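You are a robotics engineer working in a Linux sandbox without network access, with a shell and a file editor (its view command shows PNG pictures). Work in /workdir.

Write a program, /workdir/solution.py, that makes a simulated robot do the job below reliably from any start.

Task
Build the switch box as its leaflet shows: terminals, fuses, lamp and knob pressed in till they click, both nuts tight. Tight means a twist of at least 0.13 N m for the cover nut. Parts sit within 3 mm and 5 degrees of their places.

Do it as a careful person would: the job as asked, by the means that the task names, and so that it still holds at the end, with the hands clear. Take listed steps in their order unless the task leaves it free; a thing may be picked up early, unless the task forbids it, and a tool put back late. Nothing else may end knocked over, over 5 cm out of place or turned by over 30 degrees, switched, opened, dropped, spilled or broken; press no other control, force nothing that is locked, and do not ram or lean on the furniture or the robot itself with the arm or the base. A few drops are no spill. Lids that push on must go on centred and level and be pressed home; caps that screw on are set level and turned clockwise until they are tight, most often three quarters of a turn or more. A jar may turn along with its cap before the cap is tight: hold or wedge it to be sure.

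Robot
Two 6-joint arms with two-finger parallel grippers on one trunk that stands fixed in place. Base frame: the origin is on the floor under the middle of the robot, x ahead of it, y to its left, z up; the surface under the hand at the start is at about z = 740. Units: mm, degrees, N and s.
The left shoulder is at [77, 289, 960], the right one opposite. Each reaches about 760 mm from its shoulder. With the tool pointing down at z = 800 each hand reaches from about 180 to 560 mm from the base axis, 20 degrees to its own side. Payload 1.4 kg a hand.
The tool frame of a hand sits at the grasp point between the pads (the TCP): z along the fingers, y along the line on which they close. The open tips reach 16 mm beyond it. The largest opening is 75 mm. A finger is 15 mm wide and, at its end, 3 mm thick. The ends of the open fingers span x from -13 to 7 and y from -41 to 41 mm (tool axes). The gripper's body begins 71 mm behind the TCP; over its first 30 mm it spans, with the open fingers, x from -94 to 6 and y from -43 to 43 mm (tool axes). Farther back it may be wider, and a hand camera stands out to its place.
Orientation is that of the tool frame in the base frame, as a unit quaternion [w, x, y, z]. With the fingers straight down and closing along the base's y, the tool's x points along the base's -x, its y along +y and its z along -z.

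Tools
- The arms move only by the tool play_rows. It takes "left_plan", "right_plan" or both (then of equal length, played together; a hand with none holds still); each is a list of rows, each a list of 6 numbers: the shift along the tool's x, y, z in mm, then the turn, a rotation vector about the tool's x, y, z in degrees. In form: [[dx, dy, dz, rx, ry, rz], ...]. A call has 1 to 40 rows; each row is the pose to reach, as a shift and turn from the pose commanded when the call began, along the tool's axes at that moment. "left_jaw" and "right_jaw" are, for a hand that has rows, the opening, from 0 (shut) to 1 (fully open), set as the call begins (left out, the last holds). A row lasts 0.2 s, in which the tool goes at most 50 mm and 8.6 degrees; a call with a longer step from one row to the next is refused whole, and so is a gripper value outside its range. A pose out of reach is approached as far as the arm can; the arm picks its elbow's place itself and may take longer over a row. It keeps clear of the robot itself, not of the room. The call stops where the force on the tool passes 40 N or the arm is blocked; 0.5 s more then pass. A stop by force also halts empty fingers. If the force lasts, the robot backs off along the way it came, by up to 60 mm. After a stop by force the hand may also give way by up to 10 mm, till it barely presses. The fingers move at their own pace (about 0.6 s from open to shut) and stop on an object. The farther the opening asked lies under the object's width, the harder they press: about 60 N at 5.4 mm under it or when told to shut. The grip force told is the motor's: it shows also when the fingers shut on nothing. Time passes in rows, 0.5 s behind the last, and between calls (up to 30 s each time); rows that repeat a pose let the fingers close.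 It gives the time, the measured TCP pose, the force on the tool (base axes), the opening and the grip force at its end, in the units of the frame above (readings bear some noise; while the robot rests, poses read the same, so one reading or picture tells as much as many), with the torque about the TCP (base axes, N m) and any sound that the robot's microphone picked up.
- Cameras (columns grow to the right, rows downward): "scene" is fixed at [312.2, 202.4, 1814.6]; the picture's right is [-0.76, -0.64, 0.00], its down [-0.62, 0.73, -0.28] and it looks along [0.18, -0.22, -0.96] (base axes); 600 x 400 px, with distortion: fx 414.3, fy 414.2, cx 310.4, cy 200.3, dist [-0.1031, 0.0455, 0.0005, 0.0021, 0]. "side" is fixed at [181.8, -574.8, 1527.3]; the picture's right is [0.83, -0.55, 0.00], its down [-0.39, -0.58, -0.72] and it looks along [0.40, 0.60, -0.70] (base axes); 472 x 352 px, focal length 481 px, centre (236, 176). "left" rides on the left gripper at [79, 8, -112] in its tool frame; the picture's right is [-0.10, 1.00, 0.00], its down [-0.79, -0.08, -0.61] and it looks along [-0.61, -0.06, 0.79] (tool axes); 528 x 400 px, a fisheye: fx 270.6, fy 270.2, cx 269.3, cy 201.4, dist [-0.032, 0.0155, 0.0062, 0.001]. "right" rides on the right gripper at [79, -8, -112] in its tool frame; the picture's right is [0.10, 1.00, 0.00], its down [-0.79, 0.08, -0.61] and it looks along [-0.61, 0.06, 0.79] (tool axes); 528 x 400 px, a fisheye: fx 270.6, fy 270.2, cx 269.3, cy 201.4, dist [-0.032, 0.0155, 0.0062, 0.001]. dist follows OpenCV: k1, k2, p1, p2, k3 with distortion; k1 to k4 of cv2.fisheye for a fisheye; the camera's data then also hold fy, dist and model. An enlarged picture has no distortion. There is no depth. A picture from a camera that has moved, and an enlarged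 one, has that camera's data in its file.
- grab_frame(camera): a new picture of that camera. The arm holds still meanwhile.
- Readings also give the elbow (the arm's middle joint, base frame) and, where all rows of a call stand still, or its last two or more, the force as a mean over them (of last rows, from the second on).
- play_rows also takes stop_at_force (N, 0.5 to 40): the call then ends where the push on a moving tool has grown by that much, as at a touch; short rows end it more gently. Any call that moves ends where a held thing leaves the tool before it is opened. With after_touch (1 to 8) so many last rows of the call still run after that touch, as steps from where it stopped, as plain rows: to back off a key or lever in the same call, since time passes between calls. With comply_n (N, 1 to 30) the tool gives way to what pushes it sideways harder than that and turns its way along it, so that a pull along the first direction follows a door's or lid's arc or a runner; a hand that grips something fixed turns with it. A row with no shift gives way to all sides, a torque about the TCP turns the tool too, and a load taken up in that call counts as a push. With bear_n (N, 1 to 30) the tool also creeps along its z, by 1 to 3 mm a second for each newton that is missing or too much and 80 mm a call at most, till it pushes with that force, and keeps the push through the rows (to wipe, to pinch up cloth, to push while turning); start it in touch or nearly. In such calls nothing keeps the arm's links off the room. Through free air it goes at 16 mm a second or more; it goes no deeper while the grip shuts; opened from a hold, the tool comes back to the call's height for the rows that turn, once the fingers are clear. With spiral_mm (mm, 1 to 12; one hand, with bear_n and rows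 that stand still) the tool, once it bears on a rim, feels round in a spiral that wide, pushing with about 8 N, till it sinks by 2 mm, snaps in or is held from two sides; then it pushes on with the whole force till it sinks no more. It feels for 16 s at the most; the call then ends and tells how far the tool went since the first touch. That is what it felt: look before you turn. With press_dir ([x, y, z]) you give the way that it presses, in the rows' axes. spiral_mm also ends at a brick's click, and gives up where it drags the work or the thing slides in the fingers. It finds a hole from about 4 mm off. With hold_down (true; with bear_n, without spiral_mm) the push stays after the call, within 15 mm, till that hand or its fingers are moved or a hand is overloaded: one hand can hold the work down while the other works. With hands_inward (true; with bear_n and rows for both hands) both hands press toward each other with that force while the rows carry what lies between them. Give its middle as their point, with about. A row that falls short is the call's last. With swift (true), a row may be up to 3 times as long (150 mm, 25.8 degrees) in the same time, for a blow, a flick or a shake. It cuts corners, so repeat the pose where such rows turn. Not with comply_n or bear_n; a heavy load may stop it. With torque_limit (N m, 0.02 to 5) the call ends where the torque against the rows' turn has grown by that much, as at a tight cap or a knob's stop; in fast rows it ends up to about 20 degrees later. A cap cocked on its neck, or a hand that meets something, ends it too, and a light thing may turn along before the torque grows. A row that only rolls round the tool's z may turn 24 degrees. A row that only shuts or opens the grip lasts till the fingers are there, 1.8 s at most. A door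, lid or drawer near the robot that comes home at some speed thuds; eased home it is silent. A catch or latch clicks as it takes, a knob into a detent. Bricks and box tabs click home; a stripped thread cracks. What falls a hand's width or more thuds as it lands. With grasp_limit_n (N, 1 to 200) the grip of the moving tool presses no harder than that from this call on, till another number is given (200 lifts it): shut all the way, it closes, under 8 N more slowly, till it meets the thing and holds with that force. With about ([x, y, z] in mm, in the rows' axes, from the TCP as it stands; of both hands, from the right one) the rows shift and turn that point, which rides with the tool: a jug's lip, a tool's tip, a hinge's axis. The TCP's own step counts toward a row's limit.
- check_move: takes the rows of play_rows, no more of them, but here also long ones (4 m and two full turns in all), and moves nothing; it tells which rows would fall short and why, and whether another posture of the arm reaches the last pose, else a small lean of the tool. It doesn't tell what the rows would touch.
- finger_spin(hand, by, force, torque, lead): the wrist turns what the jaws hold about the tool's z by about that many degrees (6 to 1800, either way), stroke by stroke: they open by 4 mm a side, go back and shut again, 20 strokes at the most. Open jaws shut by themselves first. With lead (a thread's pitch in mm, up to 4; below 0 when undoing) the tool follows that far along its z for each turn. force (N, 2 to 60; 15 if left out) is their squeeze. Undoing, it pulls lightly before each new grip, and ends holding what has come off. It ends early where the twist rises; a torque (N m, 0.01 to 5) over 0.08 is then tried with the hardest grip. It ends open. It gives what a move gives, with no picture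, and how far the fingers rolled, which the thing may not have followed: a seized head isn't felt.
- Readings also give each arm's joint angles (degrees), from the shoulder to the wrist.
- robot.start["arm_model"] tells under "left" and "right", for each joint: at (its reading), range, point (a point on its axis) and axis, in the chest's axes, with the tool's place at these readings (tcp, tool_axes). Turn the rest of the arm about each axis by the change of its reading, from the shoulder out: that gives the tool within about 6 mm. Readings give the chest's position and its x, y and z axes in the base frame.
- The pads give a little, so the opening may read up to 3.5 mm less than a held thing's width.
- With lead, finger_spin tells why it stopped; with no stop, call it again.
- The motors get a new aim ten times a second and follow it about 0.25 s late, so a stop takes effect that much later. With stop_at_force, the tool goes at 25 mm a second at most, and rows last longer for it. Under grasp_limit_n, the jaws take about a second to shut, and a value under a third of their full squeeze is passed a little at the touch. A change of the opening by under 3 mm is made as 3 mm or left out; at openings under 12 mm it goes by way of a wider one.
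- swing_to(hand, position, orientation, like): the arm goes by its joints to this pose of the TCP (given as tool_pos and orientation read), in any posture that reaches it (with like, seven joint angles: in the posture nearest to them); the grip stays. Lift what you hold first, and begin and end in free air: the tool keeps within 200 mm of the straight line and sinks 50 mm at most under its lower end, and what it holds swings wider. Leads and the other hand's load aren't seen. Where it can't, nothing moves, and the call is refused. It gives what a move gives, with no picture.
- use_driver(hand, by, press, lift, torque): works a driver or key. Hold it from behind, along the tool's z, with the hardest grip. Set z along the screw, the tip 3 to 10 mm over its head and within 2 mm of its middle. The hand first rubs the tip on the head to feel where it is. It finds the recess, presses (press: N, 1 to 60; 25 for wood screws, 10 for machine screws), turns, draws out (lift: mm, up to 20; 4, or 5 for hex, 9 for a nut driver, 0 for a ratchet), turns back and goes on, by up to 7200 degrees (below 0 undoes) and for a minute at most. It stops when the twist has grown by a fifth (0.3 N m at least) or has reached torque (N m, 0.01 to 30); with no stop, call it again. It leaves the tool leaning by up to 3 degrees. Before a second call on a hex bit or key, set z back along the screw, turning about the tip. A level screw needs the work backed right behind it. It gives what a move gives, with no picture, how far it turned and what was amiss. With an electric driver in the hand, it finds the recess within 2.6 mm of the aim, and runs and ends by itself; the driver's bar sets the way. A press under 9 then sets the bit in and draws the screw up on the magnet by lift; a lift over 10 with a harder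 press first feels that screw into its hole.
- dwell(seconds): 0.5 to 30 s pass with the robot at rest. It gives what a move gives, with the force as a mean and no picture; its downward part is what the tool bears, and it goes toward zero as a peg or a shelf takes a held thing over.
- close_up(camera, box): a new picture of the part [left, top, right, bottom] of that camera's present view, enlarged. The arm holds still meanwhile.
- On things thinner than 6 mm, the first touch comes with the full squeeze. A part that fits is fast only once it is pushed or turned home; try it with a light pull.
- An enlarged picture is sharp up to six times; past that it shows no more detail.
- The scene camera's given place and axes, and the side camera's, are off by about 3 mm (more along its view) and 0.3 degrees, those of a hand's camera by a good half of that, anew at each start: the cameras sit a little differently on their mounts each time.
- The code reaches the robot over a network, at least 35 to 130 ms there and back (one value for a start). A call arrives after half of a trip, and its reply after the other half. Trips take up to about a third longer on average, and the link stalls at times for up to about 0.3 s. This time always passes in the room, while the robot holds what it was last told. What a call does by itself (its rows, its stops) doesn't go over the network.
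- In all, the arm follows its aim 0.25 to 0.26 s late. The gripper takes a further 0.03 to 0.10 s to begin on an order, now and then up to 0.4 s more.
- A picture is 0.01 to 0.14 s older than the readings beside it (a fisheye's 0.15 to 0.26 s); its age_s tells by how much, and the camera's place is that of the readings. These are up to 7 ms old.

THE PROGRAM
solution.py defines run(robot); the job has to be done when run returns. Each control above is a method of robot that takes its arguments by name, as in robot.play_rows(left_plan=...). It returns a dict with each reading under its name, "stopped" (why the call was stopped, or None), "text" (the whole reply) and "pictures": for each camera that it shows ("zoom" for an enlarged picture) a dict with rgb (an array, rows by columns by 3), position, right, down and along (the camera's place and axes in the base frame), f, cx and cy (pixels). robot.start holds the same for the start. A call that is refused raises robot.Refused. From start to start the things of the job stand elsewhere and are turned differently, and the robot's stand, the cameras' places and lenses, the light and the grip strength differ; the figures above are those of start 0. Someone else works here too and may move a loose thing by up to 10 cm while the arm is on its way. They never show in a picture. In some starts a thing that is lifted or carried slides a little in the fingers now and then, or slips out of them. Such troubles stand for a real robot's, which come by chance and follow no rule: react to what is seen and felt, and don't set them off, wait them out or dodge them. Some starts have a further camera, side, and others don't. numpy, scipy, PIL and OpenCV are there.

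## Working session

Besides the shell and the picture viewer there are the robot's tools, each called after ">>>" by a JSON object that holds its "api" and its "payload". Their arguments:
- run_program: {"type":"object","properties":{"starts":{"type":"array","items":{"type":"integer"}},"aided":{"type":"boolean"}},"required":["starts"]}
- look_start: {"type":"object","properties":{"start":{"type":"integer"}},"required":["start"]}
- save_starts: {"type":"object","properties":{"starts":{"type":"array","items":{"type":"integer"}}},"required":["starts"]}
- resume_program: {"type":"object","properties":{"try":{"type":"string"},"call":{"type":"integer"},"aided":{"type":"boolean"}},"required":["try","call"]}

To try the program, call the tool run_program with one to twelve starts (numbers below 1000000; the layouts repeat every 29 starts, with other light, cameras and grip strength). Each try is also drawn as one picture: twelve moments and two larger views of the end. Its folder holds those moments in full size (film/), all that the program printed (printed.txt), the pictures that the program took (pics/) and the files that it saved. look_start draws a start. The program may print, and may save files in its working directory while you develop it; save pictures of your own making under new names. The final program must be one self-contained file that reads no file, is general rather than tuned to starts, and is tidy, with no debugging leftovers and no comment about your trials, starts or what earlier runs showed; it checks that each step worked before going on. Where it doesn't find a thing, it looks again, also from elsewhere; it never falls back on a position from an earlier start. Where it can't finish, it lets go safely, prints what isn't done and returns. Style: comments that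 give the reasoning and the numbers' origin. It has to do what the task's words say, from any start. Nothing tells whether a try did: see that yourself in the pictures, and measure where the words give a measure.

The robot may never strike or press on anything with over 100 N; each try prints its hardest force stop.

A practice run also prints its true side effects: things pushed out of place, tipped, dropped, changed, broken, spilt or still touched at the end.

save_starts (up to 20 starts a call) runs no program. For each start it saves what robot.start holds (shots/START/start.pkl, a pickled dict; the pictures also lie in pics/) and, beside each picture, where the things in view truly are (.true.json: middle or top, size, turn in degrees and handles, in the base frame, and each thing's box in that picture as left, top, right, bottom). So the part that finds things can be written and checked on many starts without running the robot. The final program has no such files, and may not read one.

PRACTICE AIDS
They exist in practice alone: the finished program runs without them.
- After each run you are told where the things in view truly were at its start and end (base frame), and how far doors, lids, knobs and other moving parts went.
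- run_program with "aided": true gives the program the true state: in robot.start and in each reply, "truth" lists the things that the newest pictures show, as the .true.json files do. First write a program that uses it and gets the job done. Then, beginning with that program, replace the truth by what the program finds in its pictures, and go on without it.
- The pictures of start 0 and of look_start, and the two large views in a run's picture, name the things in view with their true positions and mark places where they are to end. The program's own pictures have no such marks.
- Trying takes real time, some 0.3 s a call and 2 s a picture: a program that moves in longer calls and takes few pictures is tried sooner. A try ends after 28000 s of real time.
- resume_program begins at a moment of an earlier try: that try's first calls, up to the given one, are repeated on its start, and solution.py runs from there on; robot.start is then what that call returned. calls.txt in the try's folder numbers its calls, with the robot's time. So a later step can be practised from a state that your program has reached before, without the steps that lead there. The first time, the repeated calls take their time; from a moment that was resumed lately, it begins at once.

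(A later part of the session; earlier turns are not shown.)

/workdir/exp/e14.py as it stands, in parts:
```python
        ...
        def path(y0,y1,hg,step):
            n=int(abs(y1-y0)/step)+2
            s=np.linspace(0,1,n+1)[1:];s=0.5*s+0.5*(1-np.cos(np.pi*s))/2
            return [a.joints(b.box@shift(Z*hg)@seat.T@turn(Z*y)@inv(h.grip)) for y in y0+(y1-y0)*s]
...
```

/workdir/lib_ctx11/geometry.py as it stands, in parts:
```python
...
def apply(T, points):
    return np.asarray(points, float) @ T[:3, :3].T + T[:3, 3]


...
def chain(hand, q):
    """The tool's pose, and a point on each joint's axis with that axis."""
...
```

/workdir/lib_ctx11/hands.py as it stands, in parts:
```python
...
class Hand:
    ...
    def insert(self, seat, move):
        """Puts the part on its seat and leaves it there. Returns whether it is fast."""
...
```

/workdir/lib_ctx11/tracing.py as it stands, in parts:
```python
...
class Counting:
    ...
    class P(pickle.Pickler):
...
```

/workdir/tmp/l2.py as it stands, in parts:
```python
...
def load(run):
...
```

```bash
cd /workdir; python3 - <<'E'
import pickle,numpy as np,sys
sys.path.insert(0,'lib')
from geometry import *
d=pickle.load(open('runs/040_start62/body.pkl','rb'))
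print(type(d),len(d))
print(d[:5] if isinstance(d,list) else list(d.items())[:5])
E
cat exp/e21.py
```

```text
<class 'list'> 123
[('left', [array([-40., -10.,  80.,  85.,   0.,   0.]), array([-42., -10.,  80.,  85.,   0.,   0.]), array([-44., -10.,  80.,  85.,   0.,   0.]), array([-46., -10.,  80.,  85.,   0.,   0.]), array([-48., -10.,  80.,  85.,   0.,   0.]), array([-50., -10.,  80.,  85.,   0.,   0.]), array([-52., -10.,  80.,  85.,   0.,   0.]), array([-54., -10.,  80.,  85.,   0.,   0.]), array([-56., -10.,  80.,  85.,   0.,   0.]), array([-58., -10.,  80.,  85.,   0.,   0.]), array([-60., -10.,  80.,  85.,   0.,   0.]), array([-62., -10.,  80.,  85.,   0.,   0.]), array([-64., -10.,  80.,  85.,   0.,   0.]), array([-66., -10.,  80.,  85.,   0.,   0.]), array([-68., -10.,  80.,  85.,   0.,   0.]), array([-70., -10.,  80.,  85.,   0.,   0.]), array([-72., -10.,  80.,  85.,   0.,   0.]), array([-74., -10.,  80.,  85.,   0.,   0.]), array([-76., -10.,  80.,  85.,   0.,   0.]), array([-78., -10.,  80.,  85.,   0.,   0.]), array([-80., -10.,  80.,  85.,   0.,   0.]), array([-82., -10.,  80.,  85.,   0.,   0.]), array([-84., -10.,  80.,  85.,   0.,   0.]), array([-86., -10.,  80.,  85.,   0.,   0.]), array([-88., -10.,  80.,  85.,   0.,   0.]), array([-90., -10.,  80.,  85.,   0.,   0.]), array([-92., -10.,  80.,  85.,   0.,   0.]), array([-94., -10.,  80.,  85.,   0.,   0.]), array([-96., -10.,  80.,  85.,   0.,   0.]), array([-98., -10.,  80.,  85.,   0.,   0.])], 27, "left hand would fall short: row 28, 29, 30 (row 28: the arm would meet the robot's body; short by 7.0 mm and 2.0 degrees; no clear posture reaches the last pose from here; it does with the tool turned by [-9.0, 11.0, -4.0] degrees about the base axes)"), ('left', [array([-40., -10.,  80.,  85.,  45.,   0.]),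 array([-42., -10.,  80.,  85.,  45.,   0.]), array([-44., -10.,  80.,  85.,  45.,   0.]), array([-46., -10.,  80.,  85.,  45.,   0.]), array([-48., -10.,  80.,  85.,  45.,   0.]), array([-50., -10.,  80.,  85.,  45.,   0.]), array([-52., -10.,  80.,  85.,  45.,   0.]), array([-54., -10.,  80.,  85.,  45.,   0.]), array([-56., -10.,  80.,  85.,  45.,   0.]), array([-58., -10.,  80.,  85.,  45.,   0.]), array([-60., -10.,  80.,  85.,  45.,   0.]), array([-62., -10.,  80.,  85.,  45.,   0.]), array([-64., -10.,  80.,  85.,  45.,   0.]), array([-66., -10.,  80.,  85.,  45.,   0.]), array([-68., -10.,  80.,  85.,  45.,   0.]), array([-70., -10.,  80.,  85.,  45.,   0.]), array([-72., -10.,  80.,  85.,  45.,   0.]), array([-74., -10.,  80.,  85.,  45.,   0.]), array([-76., -10.,  80.,  85.,  45.,   0.]), array([-78., -10.,  80.,  85.,  45.,   0.]), array([-80., -10.,  80.,  85.,  45.,   0.]), array([-82., -10.,  80.,  85.,  45.,   0.]), array([-84., -10.,  80.,  85.,  45.,   0.]), array([-86., -10.,  80.,  85.,  45.,   0.]), array([-88., -10.,  80.,  85.,  45.,   0.]), array([-90., -10.,  80.,  85.,  45.,   0.]), array([-92., -10.,  80.,  85.,  45.,   0.]), array([-94., -10.,  80.,  85.,  45.,   0.]), array([-96., -10.,  80.,  85.,  45.,   0.]), array([-98., -10.,  80.,  85.,  45.,   0.])], None, 'every row is in reach'), ('left', [array([-40., -10.,  95.,  70.,   0.,   0.]), array([-42., -10.,  95.,  70.,   0.,   0.]), array([-44., -10.,  95.,  70.,   0.,   0.]), array([-46., -10.,  95.,  70.,   0.,   0.]), array([-48., -10.,  95.,  70.,   0.,   0.]), array([-50., -10.,  95.,  70.,   0.,   0.]), array([-52., -10.,  95.,  70.,   0.,   0.]), array([-54., -10.,  95.,  70.,   0.,   0.]), array([-56., -10.,  95.,  70.,   0.,   0.]), array([-58., -10.,  95.,  70.,   0.,   0.]), array([-60.,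 -10.,  95.,  70.,   0.,   0.]), array([-62., -10.,  95.,  70.,   0.,   0.]), array([-64., -10.,  95.,  70.,   0.,   0.]), array([-66., -10.,  95.,  70.,   0.,   0.]), array([-68., -10.,  95.,  70.,   0.,   0.]), array([-70., -10.,  95.,  70.,   0.,   0.]), array([-72., -10.,  95.,  70.,   0.,   0.]), array([-74., -10.,  95.,  70.,   0.,   0.]), array([-76., -10.,  95.,  70.,   0.,   0.]), array([-78., -10.,  95.,  70.,   0.,   0.]), array([-80., -10.,  95.,  70.,   0.,   0.]), array([-82., -10.,  95.,  70.,   0.,   0.]), array([-84., -10.,  95.,  70.,   0.,   0.]), array([-86., -10.,  95.,  70.,   0.,   0.]), array([-88., -10.,  95.,  70.,   0.,   0.]), array([-90., -10.,  95.,  70.,   0.,   0.]), array([-92., -10.,  95.,  70.,   0.,   0.]), array([-94., -10.,  95.,  70.,   0.,   0.]), array([-96., -10.,  95.,  70.,   0.,   0.]), array([-98., -10.,  95.,  70.,   0.,   0.])], 27, "left hand would fall short: row 28, 29, 30 (row 28: the arm would meet the robot's body; short by 8.0 mm and 2.0 degrees; no clear posture reaches the last pose from here; it does with the tool turned by [4.0, 27.0, -13.0] degrees about the base axes)"), ('left', [array([-40., -10.,  95.,  70.,  45.,   0.]), array([-42., -10.,  95.,  70.,  45.,   0.]), array([-44., -10.,  95.,  70.,  45.,   0.]), array([-46., -10.,  95.,  70.,  45.,   0.]), array([-48., -10.,  95.,  70.,  45.,   0.]), array([-50., -10.,  95.,  70.,  45.,   0.]), array([-52., -10.,  95.,  70.,  45.,   0.]), array([-54., -10.,  95.,  70.,  45.,   0.]), array([-56., -10.,  95.,  70.,  45.,   0.]), array([-58., -10.,  95.,  70.,  45.,   0.]), array([-60., -10.,  95.,  70.,  45.,   0.]), array([-62., -10.,  95.,  70.,  45.,   0.]), array([-64., -10.,  95.,  70.,  45.,   0.]), array([-66., -10.,  95.,  70.,  45.,   0.]), array([-68.,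 -10.,  95.,  70.,  45.,   0.]), array([-70., -10.,  95.,  70.,  45.,   0.]), array([-72., -10.,  95.,  70.,  45.,   0.]), array([-74., -10.,  95.,  70.,  45.,   0.]), array([-76., -10.,  95.,  70.,  45.,   0.]), array([-78., -10.,  95.,  70.,  45.,   0.]), array([-80., -10.,  95.,  70.,  45.,   0.]), array([-82., -10.,  95.,  70.,  45.,   0.]), array([-84., -10.,  95.,  70.,  45.,   0.]), array([-86., -10.,  95.,  70.,  45.,   0.]), array([-88., -10.,  95.,  70.,  45.,   0.]), array([-90., -10.,  95.,  70.,  45.,   0.]), array([-92., -10.,  95.,  70.,  45.,   0.]), array([-94., -10.,  95.,  70.,  45.,   0.]), array([-96., -10.,  95.,  70.,  45.,   0.]), array([-98., -10.,  95.,  70.,  45.,   0.])], None, 'every row is in reach'), ('left', [array([-40., -10., 110.,  55.,   0.,   0.]), array([-42., -10., 110.,  55.,   0.,   0.]), array([-44., -10., 110.,  55.,   0.,   0.]), array([-46., -10., 110.,  55.,   0.,   0.]), array([-48., -10., 110.,  55.,   0.,   0.]), array([-50., -10., 110.,  55.,   0.,   0.]), array([-52., -10., 110.,  55.,   0.,   0.]), array([-54., -10., 110.,  55.,   0.,   0.]), array([-56., -10., 110.,  55.,   0.,   0.]), array([-58., -10., 110.,  55.,   0.,   0.]), array([-60., -10., 110.,  55.,   0.,   0.]), array([-62., -10., 110.,  55.,   0.,   0.]), array([-64., -10., 110.,  55.,   0.,   0.]), array([-66., -10., 110.,  55.,   0.,   0.]), array([-68., -10., 110.,  55.,   0.,   0.]), array([-70., -10., 110.,  55.,   0.,   0.]), array([-72., -10., 110.,  55.,   0.,   0.]), array([-74., -10., 110.,  55.,   0.,   0.]), array([-76., -10., 110.,  55.,   0.,   0.]), array([-78., -10., 110.,  55.,   0.,   0.]), array([-80., -10., 110.,  55.,   0.,   0.]), array([-82., -10., 110.,  55.,   0.,   0.]), array([-84., -10., 110.,  55.,   0.,   0.]), array([-86., -10.,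 110.,  55.,   0.,   0.]), array([-88., -10., 110.,  55.,   0.,   0.]), array([-90., -10., 110.,  55.,   0.,   0.]), array([-92., -10., 110.,  55.,   0.,   0.]), array([-94., -10., 110.,  55.,   0.,   0.]), array([-96., -10., 110.,  55.,   0.,   0.]), array([-98., -10., 110.,  55.,   0.,   0.])], 27, "left hand would fall short: row 28, 29, 30 (row 28: the arm would meet the robot's body; short by 9.0 mm and 2.0 degrees; no clear posture reaches the last pose from here)")]
import sys,re,pickle;sys.path.insert(0,'/workdir/lib')
from hands import *
np.set_printoptions(precision=1,suppress=True,linewidth=200)
def run(robot):
    arms={h:Arm(robot,h) for h in SIDE};out=[]
    for h,a in arms.items(): a.swing(PARKED*[SIDE[h],1,1,1,1,1])
    for h,a in arms.items():
        m=SIDE[h];a.swing(np.array([-30*m,30,80,50,0,0.]))
        for sh in (-10,10,25,40,50,60,70,80,90):
            line=f'{h} sh {sh}:'
            for el in (35,50,65,80,95,110,130):
                for lean,yaw in ((25,0),) if h=='right' else ((25,0),(0,0),(25,45)):
                    p=180-sh-el-lean
                    if abs(p)>86 or fk(h,[0,sh,el,p,0,0])[2,3]<700: continue
                    az=np.linspace(-40,-98,30)*m
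                    qs=[np.array([z,sh,el,p,yaw,0.]) for z in az]
                    rows=[untwist(inv(fk(h,a.aim))@fk(h,q)).tolist() for q in qs]
                    t=robot.check_move(**{h+'_plan':rows})['text']
                    f=re.search(r'short: rows? (\d+)',t);k=int(f.group(1))-1 if f else None
                    out.append((h,qs,k,t));line+=f' [{el},{lean},{yaw}]'+(f'{az[k]:.0f}'+('' if 'body' in t else '?') if f else '-')
            print(line)
        a.swing(PARKED*[m,1,1,1,1,1])
    pickle.dump(out,open('body.pkl','wb'))
```

```bash
cd /workdir; python3 - <<'E'
import pickle,numpy as np,sys
sys.path.insert(0,'lib')
from geometry import *
np.set_printoptions(precision=0,suppress=True,linewidth=200)
d=pickle.load(open('runs/040_start62/body.pkl','rb'))
for h,qs,k,t in d:
    if h!='left' or k is None or 'body' not in t: continue
    q=qs[k];T,P,A=chain(h,q)
    cam=apply(T,[79,8,-112])
    print(q,'elbow',P[2],'wp',P[3],'wrist',P[4],'tcp',T[:3,3],'cam',cam)
E
```

```text
[-94. -10.  80.  85.   0.   0.] elbow [  62.  326. 1220.] wp [  47.  117. 1360.] wrist [  45.   85. 1293.] tcp [  43.   55. 1124.] cam [  59.  173. 1192.]
[-94. -10.  95.  70.   0.   0.] elbow [  62.  326. 1220.] wp [  45.   88. 1301.] wrist [  43.   56. 1234.] tcp [  41.   26. 1065.] cam [  57.  144. 1133.]
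[-94. -10. 110.  55.   0.   0.] elbow [  62.  326. 1220.] wp [  44.   75. 1237.] wrist [  42.   43. 1169.] tcp [  40.   13. 1000.] cam [  56.  131. 1068.]
[-94. -10. 130.  35.   0.   0.] elbow [  62.  326. 1220.] wp [  45.   84. 1149.] wrist [  43.   53. 1082.] tcp [ 41.  23. 913.] cam [ 57. 141. 981.]
[-94.  10.  65.  80.   0.   0.] elbow [  55.  234. 1220.] wp [  40.   14. 1341.] wrist [  38.  -17. 1274.] tcp [  36.  -48. 1105.] cam [  52.   70. 1173.]
[-98.  10.  65.  80.  45.   0.] elbow [  51.  235. 1220.] wp [  20.   16. 1341.] wrist [  16.  -15. 1274.] tcp [ 131.  -41. 1149.] cam [  73.   75. 1193.]
[-96.  10.  80.  65.   0.   0.] elbow [  53.  235. 1220.] wp [  28.   -9. 1280.] wrist [  24.  -40. 1213.] tcp [  21.  -70. 1044.] cam [  41.   47. 1112.]
[-96.  10.  80.  65.  45.   0.] elbow [  53.  235. 1220.] wp [  28.   -9. 1280.] wrist [  24.  -40. 1213.] tcp [ 140.  -62. 1088.] cam [  78.   52. 1131.]
[-96.  10.  95.  50.   0.   0.] elbow [  53.  235. 1220.] wp [  27.  -16. 1215.] wrist [  23.  -47. 1147.] tcp [ 20. -78. 978.] cam [  41.   40. 1046.]
[-94.  10.  95.  75.   0.   0.] elbow [  55.  234. 1220.] wp [  38.  -17. 1215.] wrist [  38.  -17. 1141.] tcp [ 41.  27. 974.] cam [  54.  105. 1086.]
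[-96.  10.  95.  50.  45.   0.] elbow [  53.  235. 1220.] wp [  27.  -16. 1215.] wrist [  23.  -47. 1147.] tcp [ 139.  -69. 1022.] cam [  78.   45. 1066.]
[-96.  10. 110.  35.   0.   0.] elbow [  53.  235. 1220.] wp [  28.   -6. 1149.] wrist [  25.  -37. 1082.] tcp [ 21. -68. 913.] cam [ 42.  50. 981.]
[-94.  10. 110.  60.   0.   0.] elbow [  55.  234. 1220.] wp [  39.   -7. 1149.] wrist [  39.   -7. 1075.] tcp [ 42.  37. 909.] cam [  55.  115. 1021.]
[-96.  10. 110.  35.  45.   0.] elbow [  53.  235. 1220.] wp [  28.   -6. 1149.] wrist [  25.  -37. 1082.] tcp [140. -59. 957.] cam [  79.   55. 1001.]
[-64.  10. 130.  15.   0.   0.] elbow [  89.  241. 1220.] wp [ 178.   58. 1071.] wrist [ 192.   30. 1004.] tcp [205.   3. 834.] cam [160. 113. 903.]
[-50.  10. 130.  40.   0.   0.] elbow [ 102.  250. 1220.] wp [ 233.   94. 1071.] wrist [233.  94. 997.] tcp [205. 127. 831.] cam [160. 193. 943.]
[-84.  10. 130.  15.  45.   0.] elbow [  67.  235. 1220.] wp [  88.   32. 1071.] wrist [  91.    1. 1004.] tcp [209.   4. 879.] cam [125. 103. 922.]
[-98.  25.  50.  80.   0.   0.] elbow [  42.  170. 1199.] wp [  11.  -49. 1321.] wrist [   7.  -80. 1254.] tcp [   2. -110. 1084.] cam [  27.    6. 1152.]
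[-98.  25.  50.  80.  45.   0.] elbow [  42.  170. 1199.] wp [  11.  -49. 1321.] wrist [   7.  -80. 1254.] tcp [ 122. -106. 1128.] cam [  64.   10. 1172.]
[-96.  25.  80.  75.   0.   0.] elbow [  46.  169. 1199.] wp [  20.  -82. 1194.] wrist [  20.  -82. 1120.] tcp [ 24. -38. 954.] cam [  41.   40. 1066.]
[-96.  25.  95.  60.   0.   0.] elbow [  46.  169. 1199.] wp [  21.  -72. 1129.] wrist [  21.  -72. 1055.] tcp [ 26. -28. 888.] cam [  42.   50. 1000.]
[-68.  25. 110.  20.   0.   0.] elbow [ 109.  178. 1199.] wp [ 190.  -22. 1068.] wrist [ 202.  -51. 1001.] tcp [213. -79. 832.] cam [176.  34. 900.]
[-62.  25. 110.  45.   0.   0.] elbow [ 122.  184. 1199.] wp [ 223.   -7. 1068.] wrist [223.  -7. 994.] tcp [202.  32. 828.] cam [172. 106. 940.]
[-86.  25. 110.  20.  45.   0.] elbow [  69.  169. 1199.] wp [  84.  -46. 1068.] wrist [  86.  -78. 1001.] tcp [204. -79. 876.] cam [124.  23. 920.]
[-62.  25. 130.   0.   0.   0.] elbow [ 122.  184. 1199.] wp [ 196.   44. 1003.] wrist [211.  17. 936.] tcp [225. -10. 766.] cam [176.  99. 834.]
[-52.  25. 130.  25.   0.   0.] elbow [ 141.  196. 1199.] wp [ 238.   72. 1003.] wrist [238.  72. 929.] tcp [211. 107. 762.] cam [169. 174. 874.]
[-68.  25. 130.   0.  45.   0.] elbow [ 109.  178. 1199.] wp [ 168.   32. 1003.] wrist [180.   3. 936.] tcp [293.  38. 810.] cam [184. 110. 854.]
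[-74.  40.  80.  35.   0.   0.] elbow [ 112.  118. 1162.] wp [ 179. -115. 1092.] wrist [ 188. -145. 1025.] tcp [ 196. -174.  855.] cam [171. -58. 923.]
[-70.  40.  80.  60.   0.   0.] elbow [ 125.  122. 1162.] wp [ 208. -106. 1092.] wrist [ 208. -106. 1018.] tcp [193. -64. 851.] cam [173.  12. 963.]
[-70.  40.  95.  20.   0.   0.] elbow [ 125.  122. 1162.] wp [ 199.  -81. 1031.] wrist [ 209. -110.  964.] tcp [ 220. -139.  795.] cam [187. -24. 863.]
[-64.  40.  95.  45.   0.   0.] elbow [ 143.  130. 1162.] wp [ 238.  -64. 1031.] wrist [238. -64. 957.] tcp [218. -25. 791.] cam [191.  50. 903.]
[-82.  40.  95.  20.  45.   0.] elbow [  86.  112. 1162.] wp [ 116. -101. 1031.] wrist [ 121. -132.  964.] tcp [ 239. -126.  839.] cam [151. -30. 883.]
[-68.  40. 110.   5.   0.   0.] elbow [ 131.  124. 1162.] wp [196. -38. 980.] wrist [208. -67. 913.] tcp [220. -95. 744.] cam [182.  18. 812.]
[-62.  40. 110.  30.   0.   0.] elbow [ 149.  133. 1162.] wp [231. -22. 980.] wrist [231. -22. 906.] tcp [210.  17. 740.] cam [180.  91. 852.]
[-74.  40. 110.   5.  45.   0.] elbow [ 112.  118. 1162.] wp [160. -50. 980.] wrist [169. -80. 913.] tcp [285. -57. 788.] cam [184.  26. 831.]
[-74.  50.  65.  40.   0.   0.] elbow [ 121.   86. 1130.] wp [ 189. -151. 1081.] wrist [ 198. -182. 1013.] tcp [ 206. -211.  844.] cam [181. -94. 912.]
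[-70.  50.  65.  65.   0.   0.] elbow [ 136.   91. 1130.] wp [ 221. -141. 1081.] wrist [ 221. -141. 1007.] tcp [ 206. -100.  840.] cam [186. -23. 952.]
[-72.  50.  80.  25.   0.   0.] elbow [ 129.   89. 1130.] wp [ 199. -127. 1018.] wrist [ 208. -156.  951.] tcp [ 218. -185.  782.] cam [189. -70. 850.]
[-68.  50.  80.  50.   0.   0.] elbow [ 143.   94. 1130.] wp [ 228. -116. 1018.] wrist [ 228. -116.  944.] tcp [212. -75. 778.] cam [189.   1. 890.]
[-82.  50.  80.  25.  45.   0.] elbow [  91.   80. 1130.] wp [ 122. -144. 1018.] wrist [ 127. -175.  951.] tcp [ 245. -168.  826.] cam [157. -72. 869.]
[-70.  50.  95.  10.   0.   0.] elbow [ 136.   91. 1130.] wp [201. -87. 963.] wrist [ 212. -116.  896.] tcp [ 222. -145.  727.] cam [189. -31. 795.]
[-68.  50.  95.  35.   0.   0.] elbow [ 143.   94. 1130.] wp [214. -82. 963.] wrist [214. -82. 889.] tcp [198. -41. 723.] cam [176.  35. 835.]
[-76.  50.  95.  10.  45.   0.] elbow [ 114.   84. 1130.] wp [ 160. -100.  963.] wrist [ 167. -130.  896.] tcp [ 284. -111.  771.] cam [186. -25. 815.]
[-74.  60.  50.  45.   0.   0.] elbow [ 129.   61. 1092.] wp [ 198. -180. 1065.] wrist [ 206. -210.  998.] tcp [ 215. -239.  828.] cam [ 190. -123.  896.]
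[-72.  60.  50.  70.   0.   0.] elbow [ 137.   64. 1092.] wp [ 214. -175. 1065.] wrist [ 214. -175.  991.] tcp [ 201. -133.  824.] cam [184. -55. 936.]
[-72.  60.  65.  30.   0.   0.] elbow [ 137.   64. 1092.] wp [ 209. -160. 1001.] wrist [ 219. -190.  934.] tcp [ 229. -219.  764.] cam [ 199. -103.  832.]
[-70.  60.  65.  55.   0.   0.] elbow [ 145.   66. 1092.] wp [ 225. -155. 1001.] wrist [ 225. -155.  927.] tcp [ 210. -113.  760.] cam [191. -36. 872.]
[-80.  60.  65.  30.  45.   0.] elbow [ 103.   55. 1092.] wp [ 144. -176. 1001.] wrist [ 149. -207.  934.] tcp [ 267. -196.  808.] cam [ 176. -103.  852.]
[-74.  60.  80.  15.   0.   0.] elbow [ 129.   61. 1092.] wp [ 185. -135.  943.] wrist [ 193. -165.  876.] tcp [ 202. -194.  707.] cam [177. -77. 775.]
[-72.  60.  80.  40.   0.   0.] elbow [ 137.   64. 1092.] wp [ 200. -130.  943.] wrist [ 200. -130.  869.] tcp [186. -88. 703.] cam [169. -10. 815.]
[-76.  60.  80.  15.  45.   0.] elbow [ 120.   59. 1092.] wp [ 169. -139.  943.] wrist [ 177. -169.  876.] tcp [ 293. -150.  751.] cam [196. -64. 794.]
[-74.  70.  35.  50.   0.   0.] elbow [ 134.   42. 1050.] wp [ 203. -200. 1045.] wrist [ 212. -230.  978.] tcp [ 220. -259.  808.] cam [ 195. -143.  877.]
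[-72.  70.  35.  75.   0.   0.] elbow [ 143.   45. 1050.] wp [ 221. -195. 1045.] wrist [ 221. -195.  971.] tcp [ 207. -153.  805.] cam [190. -75. 917.]
[-74.  70.  50.  35.   0.   0.] elbow [ 134.   42. 1050.] wp [ 201. -190.  980.] wrist [ 209. -221.  913.] tcp [ 218. -250.  743.] cam [ 193. -133.  811.]
[-70.  70.  50.  60.   0.   0.] elbow [ 152.   48. 1050.] wp [ 235. -179.  980.] wrist [ 235. -179.  906.] tcp [ 219. -138.  739.] cam [200. -61. 851.]
[-80.  70.  50.  35.  45.   0.] elbow [ 107.   36. 1050.] wp [ 149. -203.  980.] wrist [ 154. -233.  913.] tcp [ 272. -223.  788.] cam [ 180. -129.  831.]
[-76.  80.  35.  40.   0.   0.] elbow [ 128.   28. 1006.] wp [ 188. -212.  957.] wrist [ 195. -242.  890.] tcp [ 203. -272.  720.] cam [ 181. -154.  788.]
[-74.  80.  35.  65.   0.   0.] elbow [ 137.   31. 1006.] wp [ 205. -207.  957.] wrist [ 205. -207.  883.] tcp [ 193. -165.  716.] cam [179. -87. 828.]
[-80.  80.  35.  40.  45.   0.] elbow [ 109.   24. 1006.] wp [ 152. -219.  957.] wrist [ 157. -250.  890.] tcp [ 275. -239.  764.] cam [ 183. -146.  808.]
```

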